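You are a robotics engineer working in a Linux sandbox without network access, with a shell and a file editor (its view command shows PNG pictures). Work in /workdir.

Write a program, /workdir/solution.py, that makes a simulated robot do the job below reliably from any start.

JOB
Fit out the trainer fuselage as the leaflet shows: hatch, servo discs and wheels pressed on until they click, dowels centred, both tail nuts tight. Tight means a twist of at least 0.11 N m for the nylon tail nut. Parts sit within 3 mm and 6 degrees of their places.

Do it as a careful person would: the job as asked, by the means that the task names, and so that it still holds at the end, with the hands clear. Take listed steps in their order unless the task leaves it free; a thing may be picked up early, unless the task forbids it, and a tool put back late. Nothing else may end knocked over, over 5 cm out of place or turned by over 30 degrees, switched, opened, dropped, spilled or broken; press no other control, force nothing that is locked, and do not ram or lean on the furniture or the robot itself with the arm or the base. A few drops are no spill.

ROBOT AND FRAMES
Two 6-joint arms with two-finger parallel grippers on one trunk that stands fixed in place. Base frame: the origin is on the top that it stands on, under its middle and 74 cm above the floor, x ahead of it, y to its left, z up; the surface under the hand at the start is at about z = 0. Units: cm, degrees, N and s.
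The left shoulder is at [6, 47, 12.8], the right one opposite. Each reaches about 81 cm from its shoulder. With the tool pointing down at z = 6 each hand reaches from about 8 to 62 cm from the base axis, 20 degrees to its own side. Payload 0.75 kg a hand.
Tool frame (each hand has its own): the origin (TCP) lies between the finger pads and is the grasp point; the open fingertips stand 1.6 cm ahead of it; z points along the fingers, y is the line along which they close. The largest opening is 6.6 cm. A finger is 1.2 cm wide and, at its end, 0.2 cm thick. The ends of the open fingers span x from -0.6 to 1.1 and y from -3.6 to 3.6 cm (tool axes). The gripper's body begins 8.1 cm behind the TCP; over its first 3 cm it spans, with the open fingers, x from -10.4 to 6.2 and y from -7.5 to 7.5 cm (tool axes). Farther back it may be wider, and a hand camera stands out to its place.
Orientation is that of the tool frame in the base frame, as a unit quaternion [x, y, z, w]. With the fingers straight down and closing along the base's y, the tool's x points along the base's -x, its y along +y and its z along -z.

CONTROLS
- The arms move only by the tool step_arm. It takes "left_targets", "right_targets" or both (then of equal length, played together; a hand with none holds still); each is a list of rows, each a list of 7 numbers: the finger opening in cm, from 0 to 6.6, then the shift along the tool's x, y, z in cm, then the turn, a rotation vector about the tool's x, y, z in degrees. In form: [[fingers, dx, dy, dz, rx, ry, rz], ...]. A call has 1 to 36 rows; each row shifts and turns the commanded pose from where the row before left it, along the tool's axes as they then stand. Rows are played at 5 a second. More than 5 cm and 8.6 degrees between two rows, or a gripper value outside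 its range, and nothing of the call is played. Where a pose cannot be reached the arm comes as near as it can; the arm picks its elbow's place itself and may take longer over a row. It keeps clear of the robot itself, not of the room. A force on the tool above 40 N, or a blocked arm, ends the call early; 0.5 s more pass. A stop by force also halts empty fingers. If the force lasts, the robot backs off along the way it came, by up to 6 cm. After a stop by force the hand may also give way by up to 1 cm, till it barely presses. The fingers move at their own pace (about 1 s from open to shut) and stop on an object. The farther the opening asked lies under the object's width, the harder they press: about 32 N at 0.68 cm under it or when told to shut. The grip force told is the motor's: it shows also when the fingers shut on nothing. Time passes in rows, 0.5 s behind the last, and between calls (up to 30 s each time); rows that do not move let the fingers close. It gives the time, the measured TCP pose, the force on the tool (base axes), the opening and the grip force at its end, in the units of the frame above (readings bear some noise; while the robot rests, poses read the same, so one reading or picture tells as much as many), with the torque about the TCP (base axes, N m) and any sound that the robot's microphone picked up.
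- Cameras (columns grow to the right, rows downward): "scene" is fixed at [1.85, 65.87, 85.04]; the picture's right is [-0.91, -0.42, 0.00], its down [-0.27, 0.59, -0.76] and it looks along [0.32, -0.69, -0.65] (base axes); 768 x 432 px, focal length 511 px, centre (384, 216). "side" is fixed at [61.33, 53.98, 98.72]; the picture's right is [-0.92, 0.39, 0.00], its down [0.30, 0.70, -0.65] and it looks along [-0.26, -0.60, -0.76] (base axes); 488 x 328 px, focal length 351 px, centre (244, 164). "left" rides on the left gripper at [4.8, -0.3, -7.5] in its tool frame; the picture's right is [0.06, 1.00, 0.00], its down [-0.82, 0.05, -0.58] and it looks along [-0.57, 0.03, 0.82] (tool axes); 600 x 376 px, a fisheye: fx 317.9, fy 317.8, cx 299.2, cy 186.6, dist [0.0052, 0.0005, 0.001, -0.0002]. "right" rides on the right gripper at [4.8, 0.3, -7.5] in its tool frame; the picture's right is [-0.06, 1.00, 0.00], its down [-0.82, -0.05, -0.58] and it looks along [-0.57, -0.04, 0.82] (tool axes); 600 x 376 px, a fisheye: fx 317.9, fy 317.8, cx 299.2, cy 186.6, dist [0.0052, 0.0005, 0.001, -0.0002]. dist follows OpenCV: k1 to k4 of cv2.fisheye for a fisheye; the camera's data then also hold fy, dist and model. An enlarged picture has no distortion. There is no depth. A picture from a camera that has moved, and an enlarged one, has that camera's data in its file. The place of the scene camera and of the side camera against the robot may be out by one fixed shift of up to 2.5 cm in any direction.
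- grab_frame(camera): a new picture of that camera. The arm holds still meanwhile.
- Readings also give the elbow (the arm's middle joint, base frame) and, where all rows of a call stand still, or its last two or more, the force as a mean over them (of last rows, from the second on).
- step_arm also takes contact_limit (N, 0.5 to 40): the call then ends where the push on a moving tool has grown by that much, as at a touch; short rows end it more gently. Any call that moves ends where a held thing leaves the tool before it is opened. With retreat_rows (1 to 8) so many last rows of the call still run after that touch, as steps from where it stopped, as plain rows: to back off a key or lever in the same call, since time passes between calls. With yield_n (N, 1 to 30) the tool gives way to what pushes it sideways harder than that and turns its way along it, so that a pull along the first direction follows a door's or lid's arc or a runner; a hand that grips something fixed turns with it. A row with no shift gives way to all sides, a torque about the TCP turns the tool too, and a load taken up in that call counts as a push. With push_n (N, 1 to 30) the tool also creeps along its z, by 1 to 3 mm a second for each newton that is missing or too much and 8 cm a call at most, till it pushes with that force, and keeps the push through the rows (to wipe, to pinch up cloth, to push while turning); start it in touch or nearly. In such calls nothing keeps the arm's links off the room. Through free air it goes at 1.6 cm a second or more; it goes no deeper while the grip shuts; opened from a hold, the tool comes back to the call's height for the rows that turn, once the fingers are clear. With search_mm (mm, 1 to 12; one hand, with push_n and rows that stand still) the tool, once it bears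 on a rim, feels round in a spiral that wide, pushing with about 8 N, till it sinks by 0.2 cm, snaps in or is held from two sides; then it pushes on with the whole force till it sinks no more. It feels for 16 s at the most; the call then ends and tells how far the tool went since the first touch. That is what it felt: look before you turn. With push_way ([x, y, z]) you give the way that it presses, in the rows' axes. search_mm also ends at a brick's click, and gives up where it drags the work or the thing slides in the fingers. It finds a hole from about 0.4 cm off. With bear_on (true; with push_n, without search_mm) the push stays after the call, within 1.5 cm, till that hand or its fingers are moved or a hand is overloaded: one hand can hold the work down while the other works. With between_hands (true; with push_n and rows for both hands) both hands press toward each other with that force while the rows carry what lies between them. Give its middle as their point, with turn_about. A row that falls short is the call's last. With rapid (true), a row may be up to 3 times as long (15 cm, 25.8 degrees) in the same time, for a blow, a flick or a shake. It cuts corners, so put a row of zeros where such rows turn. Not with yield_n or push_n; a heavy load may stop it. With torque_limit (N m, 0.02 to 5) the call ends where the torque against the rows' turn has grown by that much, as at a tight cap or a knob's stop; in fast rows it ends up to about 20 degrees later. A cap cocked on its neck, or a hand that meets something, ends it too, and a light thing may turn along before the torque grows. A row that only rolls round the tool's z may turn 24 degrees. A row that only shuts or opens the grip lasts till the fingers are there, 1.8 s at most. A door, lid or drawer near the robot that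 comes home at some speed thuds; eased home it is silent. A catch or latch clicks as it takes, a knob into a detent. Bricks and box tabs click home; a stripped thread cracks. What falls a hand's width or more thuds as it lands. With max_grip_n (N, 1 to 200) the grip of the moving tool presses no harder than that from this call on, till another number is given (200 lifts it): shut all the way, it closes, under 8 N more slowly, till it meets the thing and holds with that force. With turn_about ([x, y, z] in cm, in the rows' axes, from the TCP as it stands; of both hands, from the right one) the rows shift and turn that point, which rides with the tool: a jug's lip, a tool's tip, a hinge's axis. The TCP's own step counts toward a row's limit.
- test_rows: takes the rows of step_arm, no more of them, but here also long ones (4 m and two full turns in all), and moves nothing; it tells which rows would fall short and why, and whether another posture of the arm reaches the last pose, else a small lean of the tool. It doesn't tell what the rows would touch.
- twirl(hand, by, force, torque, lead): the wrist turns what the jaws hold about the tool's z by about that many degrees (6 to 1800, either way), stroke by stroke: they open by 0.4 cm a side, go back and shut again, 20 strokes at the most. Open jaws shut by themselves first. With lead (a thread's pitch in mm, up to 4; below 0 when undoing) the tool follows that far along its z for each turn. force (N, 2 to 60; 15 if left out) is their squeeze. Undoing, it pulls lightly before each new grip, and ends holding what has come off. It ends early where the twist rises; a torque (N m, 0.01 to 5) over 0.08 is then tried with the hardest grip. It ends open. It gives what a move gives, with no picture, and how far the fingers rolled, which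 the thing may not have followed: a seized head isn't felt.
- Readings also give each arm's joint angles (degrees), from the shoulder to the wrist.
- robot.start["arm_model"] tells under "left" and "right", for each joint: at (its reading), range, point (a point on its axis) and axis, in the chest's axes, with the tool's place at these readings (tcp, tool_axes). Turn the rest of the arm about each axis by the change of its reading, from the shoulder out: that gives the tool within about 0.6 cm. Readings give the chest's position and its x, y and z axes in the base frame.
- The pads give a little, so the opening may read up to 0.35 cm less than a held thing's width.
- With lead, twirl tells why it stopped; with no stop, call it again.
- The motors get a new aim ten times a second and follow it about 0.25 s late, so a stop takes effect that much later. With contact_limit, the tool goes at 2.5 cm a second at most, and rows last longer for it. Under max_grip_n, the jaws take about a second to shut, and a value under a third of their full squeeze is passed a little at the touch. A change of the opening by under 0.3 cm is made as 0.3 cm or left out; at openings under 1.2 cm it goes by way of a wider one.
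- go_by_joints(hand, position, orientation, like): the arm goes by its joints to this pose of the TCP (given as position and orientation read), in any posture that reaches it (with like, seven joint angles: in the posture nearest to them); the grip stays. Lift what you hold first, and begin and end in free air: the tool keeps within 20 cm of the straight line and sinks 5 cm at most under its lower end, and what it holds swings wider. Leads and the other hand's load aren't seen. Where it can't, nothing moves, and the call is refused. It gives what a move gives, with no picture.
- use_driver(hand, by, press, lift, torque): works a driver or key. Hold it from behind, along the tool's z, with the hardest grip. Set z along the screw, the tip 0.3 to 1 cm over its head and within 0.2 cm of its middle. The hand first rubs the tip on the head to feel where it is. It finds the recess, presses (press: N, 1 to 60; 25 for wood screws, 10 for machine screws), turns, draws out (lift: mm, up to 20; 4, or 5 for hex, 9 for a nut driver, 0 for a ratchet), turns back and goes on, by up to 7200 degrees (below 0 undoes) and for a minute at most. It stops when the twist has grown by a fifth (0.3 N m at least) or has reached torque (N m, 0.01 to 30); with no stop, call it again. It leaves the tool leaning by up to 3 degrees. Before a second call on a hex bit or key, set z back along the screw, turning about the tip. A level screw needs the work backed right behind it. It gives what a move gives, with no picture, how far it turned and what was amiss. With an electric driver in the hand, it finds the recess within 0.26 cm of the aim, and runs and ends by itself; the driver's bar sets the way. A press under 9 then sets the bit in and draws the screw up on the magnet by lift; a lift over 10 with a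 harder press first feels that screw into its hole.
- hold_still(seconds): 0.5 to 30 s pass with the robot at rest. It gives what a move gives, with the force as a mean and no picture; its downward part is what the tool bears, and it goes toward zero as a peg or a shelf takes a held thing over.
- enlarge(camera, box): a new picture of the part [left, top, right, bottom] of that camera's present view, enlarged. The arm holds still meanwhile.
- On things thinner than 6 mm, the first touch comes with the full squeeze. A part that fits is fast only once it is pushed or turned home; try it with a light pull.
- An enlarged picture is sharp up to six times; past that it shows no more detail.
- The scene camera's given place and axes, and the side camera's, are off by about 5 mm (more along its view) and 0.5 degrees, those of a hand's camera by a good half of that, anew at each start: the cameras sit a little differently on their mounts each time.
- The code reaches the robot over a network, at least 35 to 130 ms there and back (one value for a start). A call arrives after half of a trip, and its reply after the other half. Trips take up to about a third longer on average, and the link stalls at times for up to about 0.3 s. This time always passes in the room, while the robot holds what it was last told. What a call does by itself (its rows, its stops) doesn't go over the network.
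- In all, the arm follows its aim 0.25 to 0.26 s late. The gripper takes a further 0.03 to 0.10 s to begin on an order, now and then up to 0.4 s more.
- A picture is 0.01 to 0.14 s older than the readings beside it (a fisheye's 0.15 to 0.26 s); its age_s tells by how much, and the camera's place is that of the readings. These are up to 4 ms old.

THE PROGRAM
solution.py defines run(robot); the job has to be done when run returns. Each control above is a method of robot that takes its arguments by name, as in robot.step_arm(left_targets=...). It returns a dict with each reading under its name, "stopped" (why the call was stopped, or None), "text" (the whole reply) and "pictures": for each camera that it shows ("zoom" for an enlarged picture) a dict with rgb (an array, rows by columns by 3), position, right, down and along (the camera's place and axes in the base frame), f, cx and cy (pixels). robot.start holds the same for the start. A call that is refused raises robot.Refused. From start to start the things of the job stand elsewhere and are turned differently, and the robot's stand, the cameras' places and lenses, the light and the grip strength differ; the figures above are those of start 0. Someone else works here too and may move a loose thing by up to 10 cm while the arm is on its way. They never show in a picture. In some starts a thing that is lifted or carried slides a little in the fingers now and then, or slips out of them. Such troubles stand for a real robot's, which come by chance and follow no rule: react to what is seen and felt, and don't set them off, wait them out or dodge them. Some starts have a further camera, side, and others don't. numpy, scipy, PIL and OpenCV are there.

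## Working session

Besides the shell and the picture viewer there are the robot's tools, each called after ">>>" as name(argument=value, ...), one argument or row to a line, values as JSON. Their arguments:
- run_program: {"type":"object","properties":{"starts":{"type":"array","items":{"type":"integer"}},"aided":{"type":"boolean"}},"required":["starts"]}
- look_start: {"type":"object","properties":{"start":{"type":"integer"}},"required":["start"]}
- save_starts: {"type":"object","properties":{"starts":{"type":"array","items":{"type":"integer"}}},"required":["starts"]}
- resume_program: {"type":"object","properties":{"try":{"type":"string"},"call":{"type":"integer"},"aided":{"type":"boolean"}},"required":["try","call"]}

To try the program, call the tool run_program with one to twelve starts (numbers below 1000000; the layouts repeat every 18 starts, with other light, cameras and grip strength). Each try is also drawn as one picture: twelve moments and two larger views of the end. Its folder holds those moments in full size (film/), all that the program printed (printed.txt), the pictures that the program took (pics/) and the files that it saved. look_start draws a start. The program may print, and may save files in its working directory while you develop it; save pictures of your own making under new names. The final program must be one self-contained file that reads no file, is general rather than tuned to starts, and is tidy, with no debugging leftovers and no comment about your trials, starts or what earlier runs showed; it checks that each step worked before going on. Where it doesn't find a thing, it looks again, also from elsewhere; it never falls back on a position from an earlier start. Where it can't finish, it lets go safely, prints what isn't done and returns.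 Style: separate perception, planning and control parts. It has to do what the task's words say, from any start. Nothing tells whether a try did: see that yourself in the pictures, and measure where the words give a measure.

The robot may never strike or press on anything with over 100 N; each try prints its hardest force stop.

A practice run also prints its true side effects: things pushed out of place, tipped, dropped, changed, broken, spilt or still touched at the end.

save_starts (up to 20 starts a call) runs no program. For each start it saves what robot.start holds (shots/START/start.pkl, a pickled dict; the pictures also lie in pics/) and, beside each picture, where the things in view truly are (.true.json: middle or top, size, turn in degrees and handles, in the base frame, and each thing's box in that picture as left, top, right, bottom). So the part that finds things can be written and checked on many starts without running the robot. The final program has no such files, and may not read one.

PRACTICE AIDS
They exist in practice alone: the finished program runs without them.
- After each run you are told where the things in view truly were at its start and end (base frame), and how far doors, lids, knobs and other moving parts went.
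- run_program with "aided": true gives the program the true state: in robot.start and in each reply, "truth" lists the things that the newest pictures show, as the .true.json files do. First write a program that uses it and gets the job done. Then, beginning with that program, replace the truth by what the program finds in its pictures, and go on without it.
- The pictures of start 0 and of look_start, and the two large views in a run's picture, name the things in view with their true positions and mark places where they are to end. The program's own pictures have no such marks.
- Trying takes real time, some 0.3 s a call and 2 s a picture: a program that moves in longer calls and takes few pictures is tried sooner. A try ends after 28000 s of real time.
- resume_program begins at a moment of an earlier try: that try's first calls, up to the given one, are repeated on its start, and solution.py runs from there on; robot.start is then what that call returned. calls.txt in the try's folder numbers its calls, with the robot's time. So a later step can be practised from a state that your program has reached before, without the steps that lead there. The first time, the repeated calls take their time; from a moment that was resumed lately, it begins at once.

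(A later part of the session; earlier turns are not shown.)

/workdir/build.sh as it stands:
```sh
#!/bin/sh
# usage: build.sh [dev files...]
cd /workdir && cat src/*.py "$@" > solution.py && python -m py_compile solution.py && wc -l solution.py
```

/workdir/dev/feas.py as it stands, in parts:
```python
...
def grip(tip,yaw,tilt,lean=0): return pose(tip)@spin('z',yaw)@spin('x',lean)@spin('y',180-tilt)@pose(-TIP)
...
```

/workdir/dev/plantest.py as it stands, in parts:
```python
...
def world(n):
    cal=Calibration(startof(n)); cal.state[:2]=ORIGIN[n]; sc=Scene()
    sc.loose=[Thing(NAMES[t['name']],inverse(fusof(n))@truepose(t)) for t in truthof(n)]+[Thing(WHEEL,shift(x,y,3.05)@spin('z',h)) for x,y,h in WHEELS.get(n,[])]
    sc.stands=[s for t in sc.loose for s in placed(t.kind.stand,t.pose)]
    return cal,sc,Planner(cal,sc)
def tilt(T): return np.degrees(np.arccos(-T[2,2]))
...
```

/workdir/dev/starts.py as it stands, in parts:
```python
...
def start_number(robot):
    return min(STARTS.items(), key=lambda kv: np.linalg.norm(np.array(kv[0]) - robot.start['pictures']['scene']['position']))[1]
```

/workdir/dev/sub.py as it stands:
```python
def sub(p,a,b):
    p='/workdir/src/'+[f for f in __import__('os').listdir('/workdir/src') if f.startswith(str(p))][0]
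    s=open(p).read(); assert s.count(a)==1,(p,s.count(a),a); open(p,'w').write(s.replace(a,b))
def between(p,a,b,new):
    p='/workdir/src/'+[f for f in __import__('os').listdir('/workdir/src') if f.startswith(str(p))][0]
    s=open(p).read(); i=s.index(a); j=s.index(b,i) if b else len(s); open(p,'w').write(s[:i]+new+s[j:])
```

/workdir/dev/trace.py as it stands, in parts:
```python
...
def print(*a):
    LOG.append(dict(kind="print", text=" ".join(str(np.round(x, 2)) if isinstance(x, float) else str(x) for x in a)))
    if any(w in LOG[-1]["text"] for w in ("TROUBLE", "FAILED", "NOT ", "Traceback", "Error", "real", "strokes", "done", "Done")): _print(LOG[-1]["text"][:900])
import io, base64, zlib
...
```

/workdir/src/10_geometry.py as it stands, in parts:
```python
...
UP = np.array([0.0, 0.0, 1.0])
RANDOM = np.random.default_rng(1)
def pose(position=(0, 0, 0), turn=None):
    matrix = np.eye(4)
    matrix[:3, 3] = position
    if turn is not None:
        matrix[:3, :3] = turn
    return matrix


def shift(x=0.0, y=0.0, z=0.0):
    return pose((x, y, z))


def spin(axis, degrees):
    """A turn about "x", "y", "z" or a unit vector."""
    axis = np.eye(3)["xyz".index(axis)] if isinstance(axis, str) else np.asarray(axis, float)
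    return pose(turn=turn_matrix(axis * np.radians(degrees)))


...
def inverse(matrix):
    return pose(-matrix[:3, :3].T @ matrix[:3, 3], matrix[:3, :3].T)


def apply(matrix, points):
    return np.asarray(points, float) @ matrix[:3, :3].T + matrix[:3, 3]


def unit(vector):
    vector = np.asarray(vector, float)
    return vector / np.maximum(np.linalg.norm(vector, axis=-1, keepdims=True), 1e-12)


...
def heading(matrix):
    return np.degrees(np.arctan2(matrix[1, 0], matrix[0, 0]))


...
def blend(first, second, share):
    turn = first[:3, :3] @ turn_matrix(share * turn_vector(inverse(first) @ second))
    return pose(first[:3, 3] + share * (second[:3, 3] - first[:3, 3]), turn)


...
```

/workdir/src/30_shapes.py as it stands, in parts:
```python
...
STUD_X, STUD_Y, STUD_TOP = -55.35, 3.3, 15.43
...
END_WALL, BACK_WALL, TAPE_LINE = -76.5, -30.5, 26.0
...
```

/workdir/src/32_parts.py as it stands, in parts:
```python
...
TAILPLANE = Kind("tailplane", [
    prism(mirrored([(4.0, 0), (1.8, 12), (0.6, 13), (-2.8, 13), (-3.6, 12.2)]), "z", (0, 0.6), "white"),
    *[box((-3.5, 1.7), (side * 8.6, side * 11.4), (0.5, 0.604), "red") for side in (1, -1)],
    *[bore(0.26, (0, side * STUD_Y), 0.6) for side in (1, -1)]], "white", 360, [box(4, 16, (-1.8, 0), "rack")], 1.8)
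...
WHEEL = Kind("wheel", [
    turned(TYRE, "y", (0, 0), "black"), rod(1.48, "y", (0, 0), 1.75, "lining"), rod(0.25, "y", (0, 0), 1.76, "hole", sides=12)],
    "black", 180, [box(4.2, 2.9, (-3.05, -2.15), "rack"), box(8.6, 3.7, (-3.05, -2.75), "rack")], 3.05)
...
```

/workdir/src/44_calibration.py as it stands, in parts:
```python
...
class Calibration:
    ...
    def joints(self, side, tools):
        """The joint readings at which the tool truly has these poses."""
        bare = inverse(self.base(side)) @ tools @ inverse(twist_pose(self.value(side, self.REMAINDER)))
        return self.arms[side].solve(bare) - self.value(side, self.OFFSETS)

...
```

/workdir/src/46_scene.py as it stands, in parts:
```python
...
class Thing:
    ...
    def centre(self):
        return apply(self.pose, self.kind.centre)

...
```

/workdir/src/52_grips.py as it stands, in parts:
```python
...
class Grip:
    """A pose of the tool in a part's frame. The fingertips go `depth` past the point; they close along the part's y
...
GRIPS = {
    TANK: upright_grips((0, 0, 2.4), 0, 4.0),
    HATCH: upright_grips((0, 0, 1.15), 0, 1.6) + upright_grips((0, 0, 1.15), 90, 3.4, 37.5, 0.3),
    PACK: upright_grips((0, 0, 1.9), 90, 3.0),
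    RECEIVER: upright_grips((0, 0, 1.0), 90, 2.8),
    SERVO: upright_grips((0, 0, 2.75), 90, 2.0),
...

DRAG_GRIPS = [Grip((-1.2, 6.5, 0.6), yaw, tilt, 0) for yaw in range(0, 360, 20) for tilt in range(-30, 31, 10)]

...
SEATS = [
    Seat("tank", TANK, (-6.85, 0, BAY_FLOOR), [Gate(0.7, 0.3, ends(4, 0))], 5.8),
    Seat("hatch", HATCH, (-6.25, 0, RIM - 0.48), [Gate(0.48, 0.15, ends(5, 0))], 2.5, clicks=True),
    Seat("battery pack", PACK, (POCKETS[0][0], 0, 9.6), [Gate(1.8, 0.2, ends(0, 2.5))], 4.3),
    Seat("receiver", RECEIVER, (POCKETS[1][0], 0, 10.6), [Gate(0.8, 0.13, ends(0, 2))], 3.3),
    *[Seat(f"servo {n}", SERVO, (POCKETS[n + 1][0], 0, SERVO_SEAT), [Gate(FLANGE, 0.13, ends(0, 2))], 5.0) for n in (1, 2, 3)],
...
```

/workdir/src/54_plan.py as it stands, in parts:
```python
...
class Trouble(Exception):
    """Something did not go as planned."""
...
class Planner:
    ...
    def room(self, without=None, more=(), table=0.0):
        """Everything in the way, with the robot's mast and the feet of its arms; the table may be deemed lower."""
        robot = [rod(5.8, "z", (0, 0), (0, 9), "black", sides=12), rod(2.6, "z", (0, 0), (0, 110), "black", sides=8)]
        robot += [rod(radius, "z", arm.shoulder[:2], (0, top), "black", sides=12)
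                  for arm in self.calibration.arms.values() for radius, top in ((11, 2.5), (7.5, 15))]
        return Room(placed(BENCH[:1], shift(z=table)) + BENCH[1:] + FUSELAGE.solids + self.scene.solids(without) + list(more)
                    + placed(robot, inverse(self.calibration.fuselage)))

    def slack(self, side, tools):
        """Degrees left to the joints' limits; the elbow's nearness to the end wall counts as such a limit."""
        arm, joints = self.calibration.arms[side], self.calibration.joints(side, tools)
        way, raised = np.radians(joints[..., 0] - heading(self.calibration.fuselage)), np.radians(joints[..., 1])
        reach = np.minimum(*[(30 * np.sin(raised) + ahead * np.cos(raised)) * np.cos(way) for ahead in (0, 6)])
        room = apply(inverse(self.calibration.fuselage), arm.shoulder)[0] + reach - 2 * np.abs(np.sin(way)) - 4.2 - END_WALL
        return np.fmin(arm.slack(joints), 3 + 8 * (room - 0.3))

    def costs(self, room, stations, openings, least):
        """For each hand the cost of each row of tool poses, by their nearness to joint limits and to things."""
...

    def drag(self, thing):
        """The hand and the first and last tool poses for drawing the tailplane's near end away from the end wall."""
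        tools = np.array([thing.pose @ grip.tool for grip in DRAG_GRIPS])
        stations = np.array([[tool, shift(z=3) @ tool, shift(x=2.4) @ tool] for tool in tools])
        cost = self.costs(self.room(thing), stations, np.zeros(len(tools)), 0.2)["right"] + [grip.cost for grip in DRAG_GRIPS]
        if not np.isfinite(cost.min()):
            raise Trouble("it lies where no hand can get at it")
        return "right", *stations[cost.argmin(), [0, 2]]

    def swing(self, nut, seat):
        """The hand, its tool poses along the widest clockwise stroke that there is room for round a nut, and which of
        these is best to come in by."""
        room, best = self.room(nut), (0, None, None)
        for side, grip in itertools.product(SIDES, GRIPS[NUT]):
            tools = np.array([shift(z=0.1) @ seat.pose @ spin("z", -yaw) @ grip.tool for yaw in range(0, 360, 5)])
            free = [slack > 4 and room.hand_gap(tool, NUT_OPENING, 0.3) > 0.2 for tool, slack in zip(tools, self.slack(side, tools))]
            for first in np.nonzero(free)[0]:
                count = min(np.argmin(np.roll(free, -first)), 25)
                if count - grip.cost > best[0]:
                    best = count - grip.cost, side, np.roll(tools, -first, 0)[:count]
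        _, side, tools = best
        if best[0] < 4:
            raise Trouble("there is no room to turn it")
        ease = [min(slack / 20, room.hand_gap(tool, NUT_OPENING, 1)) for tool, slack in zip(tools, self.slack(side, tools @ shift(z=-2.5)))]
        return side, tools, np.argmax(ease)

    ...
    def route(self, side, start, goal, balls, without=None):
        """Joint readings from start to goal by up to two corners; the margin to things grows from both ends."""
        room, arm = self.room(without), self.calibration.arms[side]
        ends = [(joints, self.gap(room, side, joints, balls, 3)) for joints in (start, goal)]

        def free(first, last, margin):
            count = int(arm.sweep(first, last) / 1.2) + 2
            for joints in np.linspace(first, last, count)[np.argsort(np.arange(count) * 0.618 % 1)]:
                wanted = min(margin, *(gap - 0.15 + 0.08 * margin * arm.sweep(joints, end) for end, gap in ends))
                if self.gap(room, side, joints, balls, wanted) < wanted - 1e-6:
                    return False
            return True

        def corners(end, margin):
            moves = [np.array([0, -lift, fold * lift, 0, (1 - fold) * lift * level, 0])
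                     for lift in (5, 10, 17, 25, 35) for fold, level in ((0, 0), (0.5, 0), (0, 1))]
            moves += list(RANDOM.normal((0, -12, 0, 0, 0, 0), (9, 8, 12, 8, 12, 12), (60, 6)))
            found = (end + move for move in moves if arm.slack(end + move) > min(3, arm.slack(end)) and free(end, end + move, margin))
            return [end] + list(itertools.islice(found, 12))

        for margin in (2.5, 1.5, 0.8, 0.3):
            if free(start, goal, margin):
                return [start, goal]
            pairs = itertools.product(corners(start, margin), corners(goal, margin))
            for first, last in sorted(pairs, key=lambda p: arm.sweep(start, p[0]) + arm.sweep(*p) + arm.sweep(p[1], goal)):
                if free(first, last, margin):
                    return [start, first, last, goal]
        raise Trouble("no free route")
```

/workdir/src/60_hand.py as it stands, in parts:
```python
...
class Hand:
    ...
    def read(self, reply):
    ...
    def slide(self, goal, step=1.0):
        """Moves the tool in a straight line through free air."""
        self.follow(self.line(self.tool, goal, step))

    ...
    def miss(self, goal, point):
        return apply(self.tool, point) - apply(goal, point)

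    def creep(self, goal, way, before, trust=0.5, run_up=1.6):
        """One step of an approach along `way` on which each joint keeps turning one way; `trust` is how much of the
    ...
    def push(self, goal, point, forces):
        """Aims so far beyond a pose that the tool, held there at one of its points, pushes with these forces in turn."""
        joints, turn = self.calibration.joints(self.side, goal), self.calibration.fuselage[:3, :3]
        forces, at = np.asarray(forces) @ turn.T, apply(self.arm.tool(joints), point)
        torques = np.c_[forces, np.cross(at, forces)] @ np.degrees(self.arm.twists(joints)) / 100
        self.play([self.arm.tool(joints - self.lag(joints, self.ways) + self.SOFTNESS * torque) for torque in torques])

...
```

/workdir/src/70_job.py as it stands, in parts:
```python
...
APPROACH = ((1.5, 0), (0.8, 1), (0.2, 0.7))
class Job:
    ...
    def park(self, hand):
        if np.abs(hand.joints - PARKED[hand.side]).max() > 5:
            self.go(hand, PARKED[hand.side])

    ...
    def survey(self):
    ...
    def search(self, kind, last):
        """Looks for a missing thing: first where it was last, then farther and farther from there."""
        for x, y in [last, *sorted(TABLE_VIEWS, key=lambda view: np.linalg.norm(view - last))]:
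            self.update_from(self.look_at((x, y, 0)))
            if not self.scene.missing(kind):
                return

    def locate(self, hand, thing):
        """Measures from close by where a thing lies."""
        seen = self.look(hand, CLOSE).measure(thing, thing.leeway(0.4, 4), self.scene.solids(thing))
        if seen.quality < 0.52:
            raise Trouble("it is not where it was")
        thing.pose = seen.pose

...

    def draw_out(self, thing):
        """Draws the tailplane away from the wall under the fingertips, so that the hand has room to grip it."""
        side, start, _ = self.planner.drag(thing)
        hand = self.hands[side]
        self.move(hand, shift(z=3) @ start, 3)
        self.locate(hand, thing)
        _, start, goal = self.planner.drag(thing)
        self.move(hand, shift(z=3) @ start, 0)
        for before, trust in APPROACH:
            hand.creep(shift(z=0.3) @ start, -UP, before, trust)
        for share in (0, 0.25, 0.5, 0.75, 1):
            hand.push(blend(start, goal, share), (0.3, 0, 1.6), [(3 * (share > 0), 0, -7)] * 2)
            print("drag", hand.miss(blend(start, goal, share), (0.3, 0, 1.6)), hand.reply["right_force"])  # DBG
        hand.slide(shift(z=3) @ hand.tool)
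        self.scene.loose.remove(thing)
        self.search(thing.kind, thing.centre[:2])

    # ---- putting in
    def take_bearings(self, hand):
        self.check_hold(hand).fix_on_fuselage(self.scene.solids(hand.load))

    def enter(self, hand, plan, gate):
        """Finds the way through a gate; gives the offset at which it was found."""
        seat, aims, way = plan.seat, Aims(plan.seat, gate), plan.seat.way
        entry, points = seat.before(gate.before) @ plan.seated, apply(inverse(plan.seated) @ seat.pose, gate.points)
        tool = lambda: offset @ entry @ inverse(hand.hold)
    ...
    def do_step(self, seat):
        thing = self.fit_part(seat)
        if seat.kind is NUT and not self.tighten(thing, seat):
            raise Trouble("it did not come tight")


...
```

```bash
cd /workdir && python - <<'E'
exec(open('dev/sub.py').read())
between(54,'    def drag(self','    def swing','''    def drag(self, thing):
        """The first and last poses of the right hand for drawing the tailplane's near end to midway between wall and tail."""
        amiss = (END_WALL + STUD_X - 3) / 2 + 0.6 - apply(thing.pose, (0, 9.5, 0))[0] + 0.6
        move = np.array([np.clip(0.76 * amiss, -2.6, 2.6), 0, 0] if abs(amiss) > 0.8 else [0, 2.6, 0])
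        tools = np.array([pose(-move / 2) @ thing.pose @ grip.tool for grip in DRAG_GRIPS])
        stations = np.array([[tool, pose(move) @ tool, shift(z=3) @ tool] for tool in tools])
        cost = self.costs(self.room(thing), stations, np.zeros(len(tools)), 0.2)["right"] + [grip.cost for grip in DRAG_GRIPS]
        if not np.isfinite(cost.min()):
            raise Trouble("it lies where no hand can get at it")
        return stations[cost.argmin(), :2]

''')
sub(54,'(END_WALL + STUD_X - 3) / 2 + 0.6 - apply(thing.pose, (0, 9.5, 0))[0] + 0.6','END_WALL + 10.3 - apply(thing.pose, (0, 9.5, 0))[0]')
sub(52,'Grip((-1.2, 6.5, 0.6), yaw','Grip((0, 6, 0.6), yaw')
between(70,'    def draw_out','    # ---- putting in','''    def draw_out(self, thing):
        """Draws the tailplane along under the fingertips, to where the hand has room to grip it."""
        hand = self.hands["right"]
        self.move(hand, shift(z=3) @ self.planner.drag(thing)[0], 3)
        self.locate(hand, thing)
        start, goal = self.planner.drag(thing)
        self.move(hand, shift(z=3) @ start, 0)
        for before, trust in APPROACH:
            hand.creep(shift(z=0.3) @ start, -UP, before, trust)
        for share in (0, 0.25, 0.5, 0.75, 1):
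            force = 3 * (share > 0) * unit(goal[:3, 3] - start[:3, 3]) - 7 * UP
            hand.push(blend(start, goal, share), (0.3, 0, 1.6), [force, force])
            print("drag", hand.miss(blend(start, goal, share), (0.3, 0, 1.6)), hand.reply["right_force"])  # DBG
        hand.slide(shift(z=3) @ hand.tool)
        print("dragged from", thing.centre, heading(thing.pose))  # DBG
        self.scene.loose.remove(thing)
        self.search(thing.kind, thing.centre[:2])
        print("dragged to", self.scene.loose[-1].centre, heading(self.scene.loose[-1].pose))  # DBG

''')
between(54,'        def corners(end',None,'''        def branches(path, margin):
            end = path[-1]
            moves = [np.array([0, -lift, fold * lift, 0, (1 - fold) * lift * level, 0])
                     for lift in (5, 10, 17, 25, 35) for fold, level in ((0, 0), (0.5, 0), (0, 1))]
            moves += list(RANDOM.normal((0, -12, 0, 0, 0, 0), (9, 8, 12, 8, 12, 12), (70, 6)) * np.linspace(1, 0.2, 70)[:, None])
            found = (path + [end + move] for move in moves
                     if arm.slack(end + move) > min(3, arm.slack(end)) and free(end, end + move, margin))
            return list(itertools.islice(found, 12))

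        trees = [[start]], [[goal]]
        for margin, afresh in ((2.5, True), (1.5, True), (0.8, True), (0.3, True), (0.3, False), (0.3, False)):
            if afresh and free(start, goal, margin):
                return [start, goal]
            trees = [tree[:1] + [longer for path in (tree[:1] if afresh else tree[-3:]) for longer in branches(path, margin)]
                     for tree in trees]
            pairs = sorted(itertools.product(*trees), key=lambda p: sum(map(arm.sweep, p[0] + p[1][::-1], p[0][1:] + p[1][::-1])))
            for first, last in pairs[::1 + len(pairs) // 300]:
                if free(first[-1], last[-1], margin):
                    return first + last[::-1]
        raise Trouble("no free route")
''')
sub(54,'by up to two corners;','by a few corners;')
E
cat > dev/x1.py <<'E'
TIME_LIMIT = 2000
def experiment(robot):
    n = start_number(robot)
    job = Job(robot); job.survey()
    if n == 4:
        GRIPS[WHEEL].append(Grip((0, 0, 0), 90, 10, 5.5, 0.6, aside=0.4)); SEATS[16].short = 1.45; SEATS[16].clear = 2.6
        inner = job.planner.seat_costs
        def forced(seat):
            r = inner(seat)
            if seat is SEATS[16]:
                r["right"][0][-1] = 0; r["right"][1][-1] = seat.pose @ spin("y", -13) @ spin("z", 180)
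            return r
        job.planner.seat_costs = forced
    for i in (12, 13, 14, 15) if n in (6, 1, 13, 17) else (*range(12), 16, 17):
        try: job.do_step(SEATS[i])
        except Trouble as e: print(SEATS[i].name, "FAILED", e)
    for hand in job.hands.values(): job.park(hand)
E
sed -i 's/("TROUBLE", "FAILED", "NOT ", "Traceback", "Error", "real", "strokes", "done", "Done")/("TROUBLE", "FAILED", "NOT ", "Traceback", "Error", "real", "strokes", "done", "Done", "dragged")/' dev/trace.py
cat > /tmp/a.py <<'E'
exec(open('/workdir/dev/plantest.py').read().split("if __name__")[0])
for n in (13,8,2,6,9,1):
    cal,sc,pl=world(n); t=[t for t in sc.loose if t.kind is TAILPLANE][0]
    a,b=pl.drag(t); print(n,apply(inverse(t.pose)@a,[.3,0,1.6]),b[:3,3]-a[:3,3],tilt(a),cal.joints('right',a))
E
python /tmp/a.py; python dev/plantest.py 6 6; ./build.sh dev/trace.py dev/starts.py dev/x1.py
```

```text
13 [1.1  6.69 0.6 ] [-2.6  0.   0. ] 10.000000000000012 [ -3.83   0.61 128.79  12.99  49.89 -90.15]
8 [-0.87  5.91  0.6 ] [1.75 0.   0.  ] 10.000000000000012 [ -6.38 -12.34 143.6   -9.34  55.51 -44.63]
2 [-1.22  5.94  0.6 ] [2.43 0.   0.  ] 10.000000000000012 [ -5.93 -12.4  143.65 -13.28  49.   -84.17]
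6 [-1.29  5.86  0.6 ] [2.6 0.  0. ] 19.999999999999993 [  0.63  -9.36 143.26 -25.75  51.46 -66.23]
9 [-1.3  6.   0.6] [2.6 0.  0. ] 29.999999999999993 [ -2.31  14.54 115.   -37.33  55.46 110.72]
1 [-1.29  6.14  0.6 ] [2.6 0.  0. ] 19.999999999999993 [-36.53 -13.43 147.3  -27.13  48.53 -73.95]
6 (39, 17.5) taL0:2 haL0:0 baL15:3 reR15:2 seR7:2 seR0:2 seR23:5 seR0:0 seR0:0 seR7:0 frL20:1 reR10:1 tailplane NONE fi>L8:1 fiR30:1 leR10:0 riR20:1 riL30:0 leL10:0 16s/8s
6 (39, 17.5) taL0:2 haL0:0 baL15:3 reR15:2 seR7:2 seR0:2 seR23:5 seR0:0 seR0:0 seR7:0 frL20:1 reR10:1 tailplane NONE fi>L23:1 fiR0:0 leR10:0 riR20:1 riL30:0 leL10:0 16s/7s
2112 solution.py
```

```bash
cd /workdir && ls src dev && wc -l src/*.py && cat dev/x1.py && cat build.sh
```

```text
dev:
010_start0.pkl
010_start18.pkl
ba0.py
cal.pkl
cal0.py
common.py
det.py
disc.pkl
dowel.pkl
easel.py
err.py
err2.py
err3.py
err6.pkl
feas.py
fin.pkl
fing.py
fus.pkl
fus.py
fus2.pkl
fus2.py
grip.py
hatch.pkl
holes.py
lab.py
mkscenes.py
nut.pkl
nutfeas.py
nutmap.py
pack.pkl
parts.py
plantest.py
poses6.pkl
pr.py
prop.py
receiver.pkl
refit.py
refit2.py
resume.py
scene0.pkl
scene1.pkl
scene10.pkl
scene11.pkl
scene13.pkl
scene14.pkl
scene2.pkl
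scene3.pkl
scene4.pkl
scene5.pkl
scene6.pkl
scene7.pkl
scene8.pkl
scene9.pkl
servo.pkl
show.py
starts.py
state.py
stiff.py
sub.py
t1.py
tail.sh
tailplane.pkl
tank.pkl
tp.py
trace.py
wave.py
wheelmap.py
wheelopt.py
wheels.pkl
which.py
why.py
x1.py
x2.py
x3.py

src:
10_geometry.py
15_arm.py
20_solids.py
30_shapes.py
32_parts.py
40_fit.py
42_detect.py
44_calibration.py
46_scene.py
50_room.py
52_grips.py
54_plan.py
60_hand.py
70_job.py
   103 src/10_geometry.py
    58 src/15_arm.py
   108 src/20_solids.py
    68 src/30_shapes.py
    75 src/32_parts.py
   208 src/40_fit.py
   175 src/42_detect.py
    95 src/44_calibration.py
   129 src/46_scene.py
    68 src/50_room.py
   156 src/52_grips.py
   230 src/54_plan.py
   142 src/60_hand.py
   380 src/70_job.py
  1995 total
TIME_LIMIT = 2000
def experiment(robot):
    n = start_number(robot)
    job = Job(robot); job.survey()
    if n == 4:
        GRIPS[WHEEL].append(Grip((0, 0, 0), 90, 10, 5.5, 0.6, aside=0.4)); SEATS[16].short = 1.45; SEATS[16].clear = 2.6
        inner = job.planner.seat_costs
        def forced(seat):
            r = inner(seat)
            if seat is SEATS[16]:
                r["right"][0][-1] = 0; r["right"][1][-1] = seat.pose @ spin("y", -13) @ spin("z", 180)
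            return r
        job.planner.seat_costs = forced
    for i in (12, 13, 14, 15) if n in (6, 1, 13, 17) else (*range(12), 16, 17):
        try: job.do_step(SEATS[i])
        except Trouble as e: print(SEATS[i].name, "FAILED", e)
    for hand in job.hands.values(): job.park(hand)
#!/bin/sh
# usage: build.sh [dev files...]
cd /workdir && cat src/*.py "$@" > solution.py && python -m py_compile solution.py && wc -l solution.py
```

```bash
cd /workdir && cat src/70_job.py
```

```text
# ======================================================================================================
# THE JOB
# ======================================================================================================
WIDE, CLOSE = [95, 0, 505, 10], [100, 0, 500, 200]
FUSELAGE_VIEWS = [("right", (-25, 2, 10)), ("right", (-50, 0, 10)), ("left", (-6, 2, 10))]
TABLE_VIEWS = [(14, -9), (15, 12), (14, 27), (-6, 22), (-26, 22), (-46, 21), (-65, 14), (-66, -2)]
APPROACH = ((1.5, 0), (0.8, 1), (0.2, 0.7))


class Job:
    def __init__(self, robot):
        self.robot, self.calibration, self.scene = robot, Calibration(robot.start), Scene()
        self.planner = Planner(self.calibration, self.scene)
        self.hands = {side: Hand(robot, self.calibration, side) for side in SIDES}

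    # ---- moving and looking
    def go(self, hand, joints, opening=None):
        hand.fingers = hand.fingers if opening is None else opening
        balls = hand.balls() if opening is None else np.vstack([hand.balls(), hand.balls(opening)])
        hand.travel(self.planner.route(hand.side, hand.joints, joints, balls, hand.load))

    def park(self, hand):
        if np.abs(hand.joints - PARKED[hand.side]).max() > 5:
            self.go(hand, PARKED[hand.side])

    def move(self, hand, tool, opening=None):
        """Takes a tool to a pose, after sending the other arm home."""
        self.park(next(other for other in self.hands.values() if other is not hand))
        joints = self.calibration.joints(hand.side, tool)
        if np.isnan(joints).any():
            raise Trouble("out of reach")
        self.go(hand, joints, opening)

    def look(self, hand, box):
        return Sight(self.calibration, hand.side, hand.picture(box), hand.opening)

    def look_at(self, point, sides=SIDES, distance=38):
        side, tool = self.planner.view(np.array(point, float), distance, sides)
        self.move(self.hands[side], tool, MAX_OPENING)
        return self.look(self.hands[side], WIDE)

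    # ---- finding things
    def survey(self):
        picture = Picture(self.robot.start["pictures"]["scene"])
        colouring = Colouring(picture, inverse(self.calibration.fuselage) @ picture.camera)
        self.calibration.move_fuselage(notice_fuselage(colouring, (24, 15, 20)))
        sights = []
        for side, point in FUSELAGE_VIEWS:
            sight = self.look_at(point, [side], 34)
            sight.fix_on_fingers()
            if not sights:
                self.calibration.move_fuselage(notice_fuselage(sight.colouring(), (9, 6, 4), sight.hand()))
            if not sight.fix_on_fuselage():
                raise Trouble("the fuselage was not found")
            sights.append(sight)
        sights = []
        for x, y in TABLE_VIEWS:
            sights.append(self.look_at((x, y, 0), ["left" if x > -15 else "right"]))
            sights[-1].fix_on_fuselage()
        for thing in self.scene.adopt([thing for sight in sights for thing in sight.candidates(KIT)]):
            self.scene.stands += placed(thing.kind.stand, thing.pose)

    def update_from(self, sight):
        """Forgets the loose things that a picture should show and doesn't, and takes in the missing ones that it shows."""
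        sight.fix_on_fuselage(self.scene.solids())
        for thing in list(self.scene.loose):
            if sight.shows(thing):
                seen = sight.measure(thing, thing.leeway(0.2, 2), self.scene.solids(thing))
                if seen.quality < 0.5:
                    self.scene.loose.remove(thing)
        self.scene.adopt(sight.candidates([kind for kind in KIT if self.scene.missing(kind)]))

    def search(self, kind, last):
        """Looks for a missing thing: first where it was last, then farther and farther from there."""
        for x, y in [last, *sorted(TABLE_VIEWS, key=lambda view: np.linalg.norm(view - last))]:
            self.update_from(self.look_at((x, y, 0)))
            if not self.scene.missing(kind):
                return

    def locate(self, hand, thing):
        """Measures from close by where a thing lies."""
        seen = self.look(hand, CLOSE).measure(thing, thing.leeway(0.4, 4), self.scene.solids(thing))
        if seen.quality < 0.52:
            raise Trouble("it is not where it was")
        thing.pose = seen.pose

    # ---- picking up
    def take(self, hand, plan):
        thing, grip = plan.thing, plan.grip
        back = approach_distance(thing.kind, grip)
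        self.move(hand, plan.pick(back), grip.open)
        thing.pose = plan.lying
        self.locate(hand, thing)
        plan.lying = thing.pose
        way = plan.pick()[:3, 2]
        for before, trust in APPROACH:
            hand.creep(plan.pick(back - 2.2), way, before, trust)
        if back > 4:
            hand.stroke(plan.pick(back - 2), plan.pick(1.2), 0.7)
        hand.creep(plan.pick(0.6), way, 0.05, 0.6)
        hand.creep(plan.pick(), way, 0)
        hand.set_fingers(0)
        print(thing.kind.name, "grip miss", hand.miss(plan.pick(), (0.3, 0, 1.6)), "width", hand.opening - grip.width, "tilt", 180 - lean(hand.tool), hand.side, hand.reply[hand.side + "_finger_force"])  # DBG
        if abs(hand.opening - grip.width + 0.15) > 0.4 or hand.opening < 0.15:
            raise Trouble("the fingers missed it")
        hand.load, hand.hold, hand.span = thing, inverse(hand.tool) @ thing.pose, hand.opening

    def check_hold(self, hand):
        """Measures how the load sits in the fingers; gives the picture."""
        sight, kind, others = self.look(hand, CLOSE), hand.load.kind, self.scene.solids(hand.load)
        tip = shift(0.3, 0, 1.2)
        held = sight.measure_held(kind, hand.hold, doubt(0.15, 2.5, tip), others)
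        if held.quality < 0.85:
            slid = sight.measure_held(kind, hand.hold, doubt([0.5, 0.1, 0.5], [2.5, 8, 2.5], tip), others)
            held = slid if slid.quality > held.quality + 0.06 else held
        if held.quality < 0.5:
            raise Trouble("it is not in the hand as it was")
        hand.hold, sight.carried = held.pose, placed(kind.solids, held.pose)
        return sight

    def draw_out(self, thing):
        """Draws the tailplane along under the fingertips, to where the hand has room to grip it."""
        hand = self.hands["right"]
        self.move(hand, shift(z=3) @ self.planner.drag(thing)[0], 3)
        self.locate(hand, thing)
        start, goal = self.planner.drag(thing)
        self.move(hand, shift(z=3) @ start, 0)
        for before, trust in APPROACH:
            hand.creep(shift(z=0.3) @ start, -UP, before, trust)
        for share in (0, 0.25, 0.5, 0.75, 1):
            force = 3 * (share > 0) * unit(goal[:3, 3] - start[:3, 3]) - 7 * UP
            hand.push(blend(start, goal, share), (0.3, 0, 1.6), [force, force])
            print("drag", hand.miss(blend(start, goal, share), (0.3, 0, 1.6)), hand.reply["right_force"])  # DBG
        hand.slide(shift(z=3) @ hand.tool)
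        print("dragged from", thing.centre, heading(thing.pose))  # DBG
        self.scene.loose.remove(thing)
        self.search(thing.kind, thing.centre[:2])
        print("dragged to", self.scene.loose[-1].centre, heading(self.scene.loose[-1].pose))  # DBG

    # ---- putting in
    def take_bearings(self, hand):
        self.check_hold(hand).fix_on_fuselage(self.scene.solids(hand.load))

    def enter(self, hand, plan, gate):
        """Finds the way through a gate; gives the offset at which it was found."""
        seat, aims, way = plan.seat, Aims(plan.seat, gate), plan.seat.way
        entry, points = seat.before(gate.before) @ plan.seated, apply(inverse(plan.seated) @ seat.pose, gate.points)
        tool = lambda: offset @ entry @ inverse(hand.hold)
        tip = lambda: apply(hand.hold, points.mean(0))
        misses = lambda: hand.miss(tool(), apply(hand.hold, points))
        for attempt in range(8):
            offset = aims.best()
            for _ in range(3):
                for before, trust in ((1.6, 0), (1.1, 1), (0.65, 0.7)):
                    hand.creep(tool(), way, before, trust, seat.clear - gate.before)
                self.take_bearings(hand)
                hand.creep(tool(), way, 0.25)
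                if np.linalg.norm(np.cross(misses().mean(0), way)) < 0.8 * gate.capture:
                    break
            hand.creep(tool(), way, -0.15)
            tried = hand.tool @ hand.hold @ inverse(entry)
            print(seat.name, "try", attempt, "miss", misses().mean(0))  # DBG
            if gate.before < 0.6:
                if not seat.clicks or self.press(hand, seat.before(-gate.before) @ tool(), tip(), way):
                    return offset
            else:
                hand.creep(tool(), way, -0.55)
                for last in (False, True):
                    if min(misses() @ way) > 0.3:
                        self.take_bearings(hand)
                    if min(misses() @ way) > 0.3:
                        return offset
                    if not last:
                        hand.wiggle(seat.before(-misses().mean(0) @ way) @ tool(), tip(), way, 7)
                        hand.creep(tool(), way, -0.7)
                        print("wiggled", misses().mean(0))  # DBG
            aims.rule_out(tried)
        raise Trouble("it does not go in")

    @staticmethod
    def press(hand, goal, point, way):
        """Pushes harder and harder till a click is heard, and lets up again."""
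        for force in (10, 18, 26):
            if not hand.clicked():
                hand.wiggle(goal, point, way, force)
                print("press", force, hand.miss(goal, point), hand.sounds)  # DBG
        hand.push(goal, point, np.outer([6, 0, 0], way))
        return hand.clicked()

    def insert(self, hand, plan):
        """Takes the load through those gates of its seat that still lie ahead of it, and home."""
        seat, offset, hand.sounds = plan.seat, np.eye(4), ""
        tool = lambda before: offset @ seat.before(before) @ plan.seated @ inverse(hand.hold)
        short = lambda: -hand.miss(tool(0), hand.hold[:3, 3]) @ seat.way
        if not seat.holds(hand.tool @ hand.hold):
            self.move(hand, tool(seat.clear))
        self.take_bearings(hand)
        for gate, onward in zip(seat.gates, [gate.before + 1.8 for gate in seat.gates[1:]] + [seat.short]):
            if short() > gate.before - 0.2 or gate.before < 0.6:
                offset = self.enter(hand, plan, gate)
            for _ in range(8):
                now = short()
                if now < onward + 0.15 or gate.before < 0.6:
                    break
                goal = max(now - 1.5, onward - 0.05)
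                hand.stroke(tool(now), tool(goal))
                if short() > goal + 0.3:
                    hand.wiggle(tool(short()), hand.hold[:3, 3], seat.way, 7)
                    print("stuck", now, goal, short())  # DBG
                if short() > now - 0.1:
                    break
        if seat.kind is DOWEL and seat in SEATS:
            for _ in range(4):
                self.take_bearings(hand)
                if abs(short()) < 0.08:
                    break
                hand.creep(tool(-0.5 * short()), np.sign(short()) * seat.way, 0)
        print(seat.name, "short", short(), hand.sounds)  # DBG
        if seat.clicks and seat.depth > 1 and not seat.short:
            self.press(hand, tool(0), hand.hold[:3, 3], seat.way)
        self.let_go(hand, plan)

    def let_go(self, hand, plan):
        thing, seat = hand.load, plan.seat
        thing.pose, hand.load = hand.tool @ hand.hold, None
        hand.set_fingers(plan.grip.loose)
        if seat.kind is WHEEL and seat.clicks and not hand.clicked():
            self.shove(hand, plan)
        self.back_off(hand, approach_distance(seat.kind, plan.grip))

    def shove(self, hand, plan):
        """Pushes a wheel home along its axle with the edges of the half open fingers."""
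        seat, wheel, fingers = plan.seat, Room(placed(WHEEL.solids, plan.seated)), hand_balls(4.5)
        edge = next(d for d in np.arange(0.8, 4, 0.05) if wheel.gap(moved_balls(seat.before(d) @ plan.put(), fingers), 1) > 0)
        tool = lambda before: seat.before(edge + before) @ plan.put()
        short = seat.shortfall(plan.thing.pose)[0]
        hand.slide(tool(short + 0.2), 0.4)
        hand.set_fingers(4.5)
        print("shove from", hand.miss(tool(0), (0.3, 0, 0.8)), hand.opening)  # DBG
        hand.stroke(tool(short + 0.2), tool(0.1), 0.25)
        print("shoved", edge, short, hand.miss(tool(0), (0.3, 0, 0.8)), hand.sounds)  # DBG
        self.press(hand, tool(0), (0.5, 0, 0.8), seat.way)
        plan.thing.pose = plan.seated
        hand.slide(tool(0.7), 0.4)

    def back_off(self, hand, distance):
        hand.slide(self.planner.withdrawal(hand.side, hand.tool, hand.balls(), distance))

    def inspect(self, hand, plan):
        """Whether the part that was just let go is seen to sit in its place."""
        thing, seat, sight = plan.thing, plan.seat, self.look(hand, CLOSE)
        sight.fix_on_fuselage(self.scene.solids())
        seen = sight.measure(thing, doubt(0.2, 2.5, pose(thing.centre)), self.scene.solids(thing))
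        short, aside = seat.shortfall(seen.pose)
        print(seat.name, "seen", seen.quality, "short", short, "aside", aside, "angle", angle_between(seen.pose, plan.seated))  # DBG
        if seen.quality < 0.45:
            raise Trouble("it is not where it was put")
        thing.pose = seen.pose
        if seat.clicks:
            return hand.clicked() and np.hypot(short, aside) < 0.5
        return aside < 0.3 and abs(short - seat.short) < 0.3

    def put_back(self, hand, plan):
        """Draws the load out of its seat and lays it where it came from."""
        short, aside = plan.seat.shortfall(hand.tool @ hand.hold)
        if short < plan.seat.clear and aside < 1.5:
            hand.slide(plan.seat.before(plan.seat.clear - short) @ hand.tool, 0.5)
        spot = Seat.spot(plan.thing.kind, plan.lying)
        self.insert(hand, Plan(0, plan.side, plan.grip, plan.thing, plan.lying, spot, plan.lying))

    # ---- tightening
    def tighten(self, nut, seat):
        """Turns a nut stroke by stroke till it stops the hand twice running; tells whether it is then seen to be down."""
        side, tools, entry = self.planner.swing(nut, seat)
        hand, stops = self.hands[side], 0
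        self.move(hand, tools[entry] @ shift(z=-2.5), NUT_OPENING)
        self.look(hand, CLOSE).fix_on_fuselage(self.scene.solids())
        for before, trust in (*APPROACH, (0, 0.5)):
            hand.creep(tools[entry], tools[entry][:3, 2], before, trust)
        marks = np.linspace(0, len(tools) - 1, int(len(tools) / 1.5) + 2)
        path = np.array([np.interp(marks, np.arange(len(tools)), joint) for joint in self.calibration.joints(side, tools).T]).T
        reached = lambda: np.linalg.norm(path - hand.joints, axis=1).argmin()
        print(seat.name, "swing", len(tools), entry, tools[0][:3, 2], tools[-1][:3, 2])  # DBG
        for stroke in range(800 // (len(tools) - 3)):
            hand.follow(path[reached()::-1], NUT_OPENING)
            if stroke and not stops:
                hand.bias = np.clip(hand.bias + 0.5 * (hand.joints - path[0]), -1.5, 1.5)
            miss = hand.miss(tools[0], (0.3, 0, 1.2)) @ tools[0][:3, :3]  # DBG
            try:
                hand.follow(path, 0, torque_limit=0.16)
                stops = 0
            except Trouble:
                stops += 1
            print("stroke", stroke, miss, reached(), "of", len(path), hand.opening, -hand.reply[side + "_moment"][2], hand.reply["stopped"] or "", hand.sounds)  # DBG
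            if stops > 2:
                break
        hand.set_fingers(NUT_OPENING)
        self.back_off(hand, 3)
        sight = self.look(hand, CLOSE)
        sight.fix_on_fuselage(self.scene.solids())
        seen = sight.measure(nut, doubt(0.2, 1, pose(nut.centre)), self.scene.solids(nut))
        print(seat.name, "strokes", stroke, "seen", seen.quality, seen.pose[:3, 3] - seat.pose[:3, 3])  # DBG
        return stops > 2

    # ---- the steps
    def next_plan(self, seat):
        """The next move that brings a part nearer to this seat."""
        if self.scene.missing(seat.kind):
            self.search(seat.kind, seat.pose[:2, 3] + (0, 15))
        things = [thing for thing in self.scene.loose if thing.kind is seat.kind]
        if not things:
            raise Trouble("it was not found")
        covered = [thing for thing in self.planner.covered(seat) if thing.kind is NUT] if seat.kind is TAILPLANE else []
        plan = covered and self.planner.relay(covered[0], SEATS[15])
        return plan or self.planner.choose([thing for thing in things if seat.holds(thing.pose)] or things, seat)

    def carry_out(self, plan):
        hand = self.hands[plan.side]
        self.take(hand, plan)
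        if not plan.seat.holds(plan.lying):
            hand.slide(self.planner.lift(hand.side, hand.tool, hand.balls(), plan.thing))
            self.check_hold(hand)
        self.insert(hand, plan)
        return self.inspect(hand, plan)

    def recover(self, plan):
        """Frees the hand after a trouble, and finds the part again."""
        hand = self.hands[plan.side]
        if hand.load and not plan.seat.holds(plan.lying):
            try:
                self.put_back(hand, plan)
            except Trouble as trouble:
                print("TROUBLE in putting back", trouble)  # DBG
        if hand.load or hand.fingers == 0:
            if hand.load:
                hand.load.pose, hand.load = hand.tool @ hand.hold, None
            hand.set_fingers(hand.opening + 1.3)
            self.back_off(hand, 4)
        self.scene.loose.remove(plan.thing)
        self.search(plan.thing.kind, plan.thing.centre[:2])

    def fit_part(self, seat):
        """Fits a part in its seat, in a limited number of moves."""
        for _ in range(9):
            plan = self.next_plan(seat)
            if plan is None and seat.kind is TAILPLANE:
                self.draw_out(next(thing for thing in self.scene.loose if thing.kind is TAILPLANE))
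                continue
            if plan is None:
                raise Trouble("no grip reaches both the part and its place")
            try:
                if self.carry_out(plan) and plan.seat is seat:
                    self.scene.loose.remove(plan.thing)
                    self.scene.fitted.append(plan.thing)
                    return plan.thing
                if plan.seat is seat:  # DBG
                    print(seat.name, "NOT SEATED")  # DBG
            except Trouble as trouble:
                print(seat.name, "TROUBLE", trouble, "at", plan.thing.centre, "from", apply(plan.lying, plan.thing.kind.centre))  # DBG
                self.recover(plan)
        raise Trouble("it would not go into its place")

    def do_step(self, seat):
        thing = self.fit_part(seat)
        if seat.kind is NUT and not self.tighten(thing, seat):
            raise Trouble("it did not come tight")


def run(robot):
    job = Job(robot)
    job.survey()
    for seat in SEATS:
        try:
            job.do_step(seat)
        except Trouble as trouble:
            print(seat.name, "FAILED", trouble)
    for hand in job.hands.values():
        job.park(hand)
```

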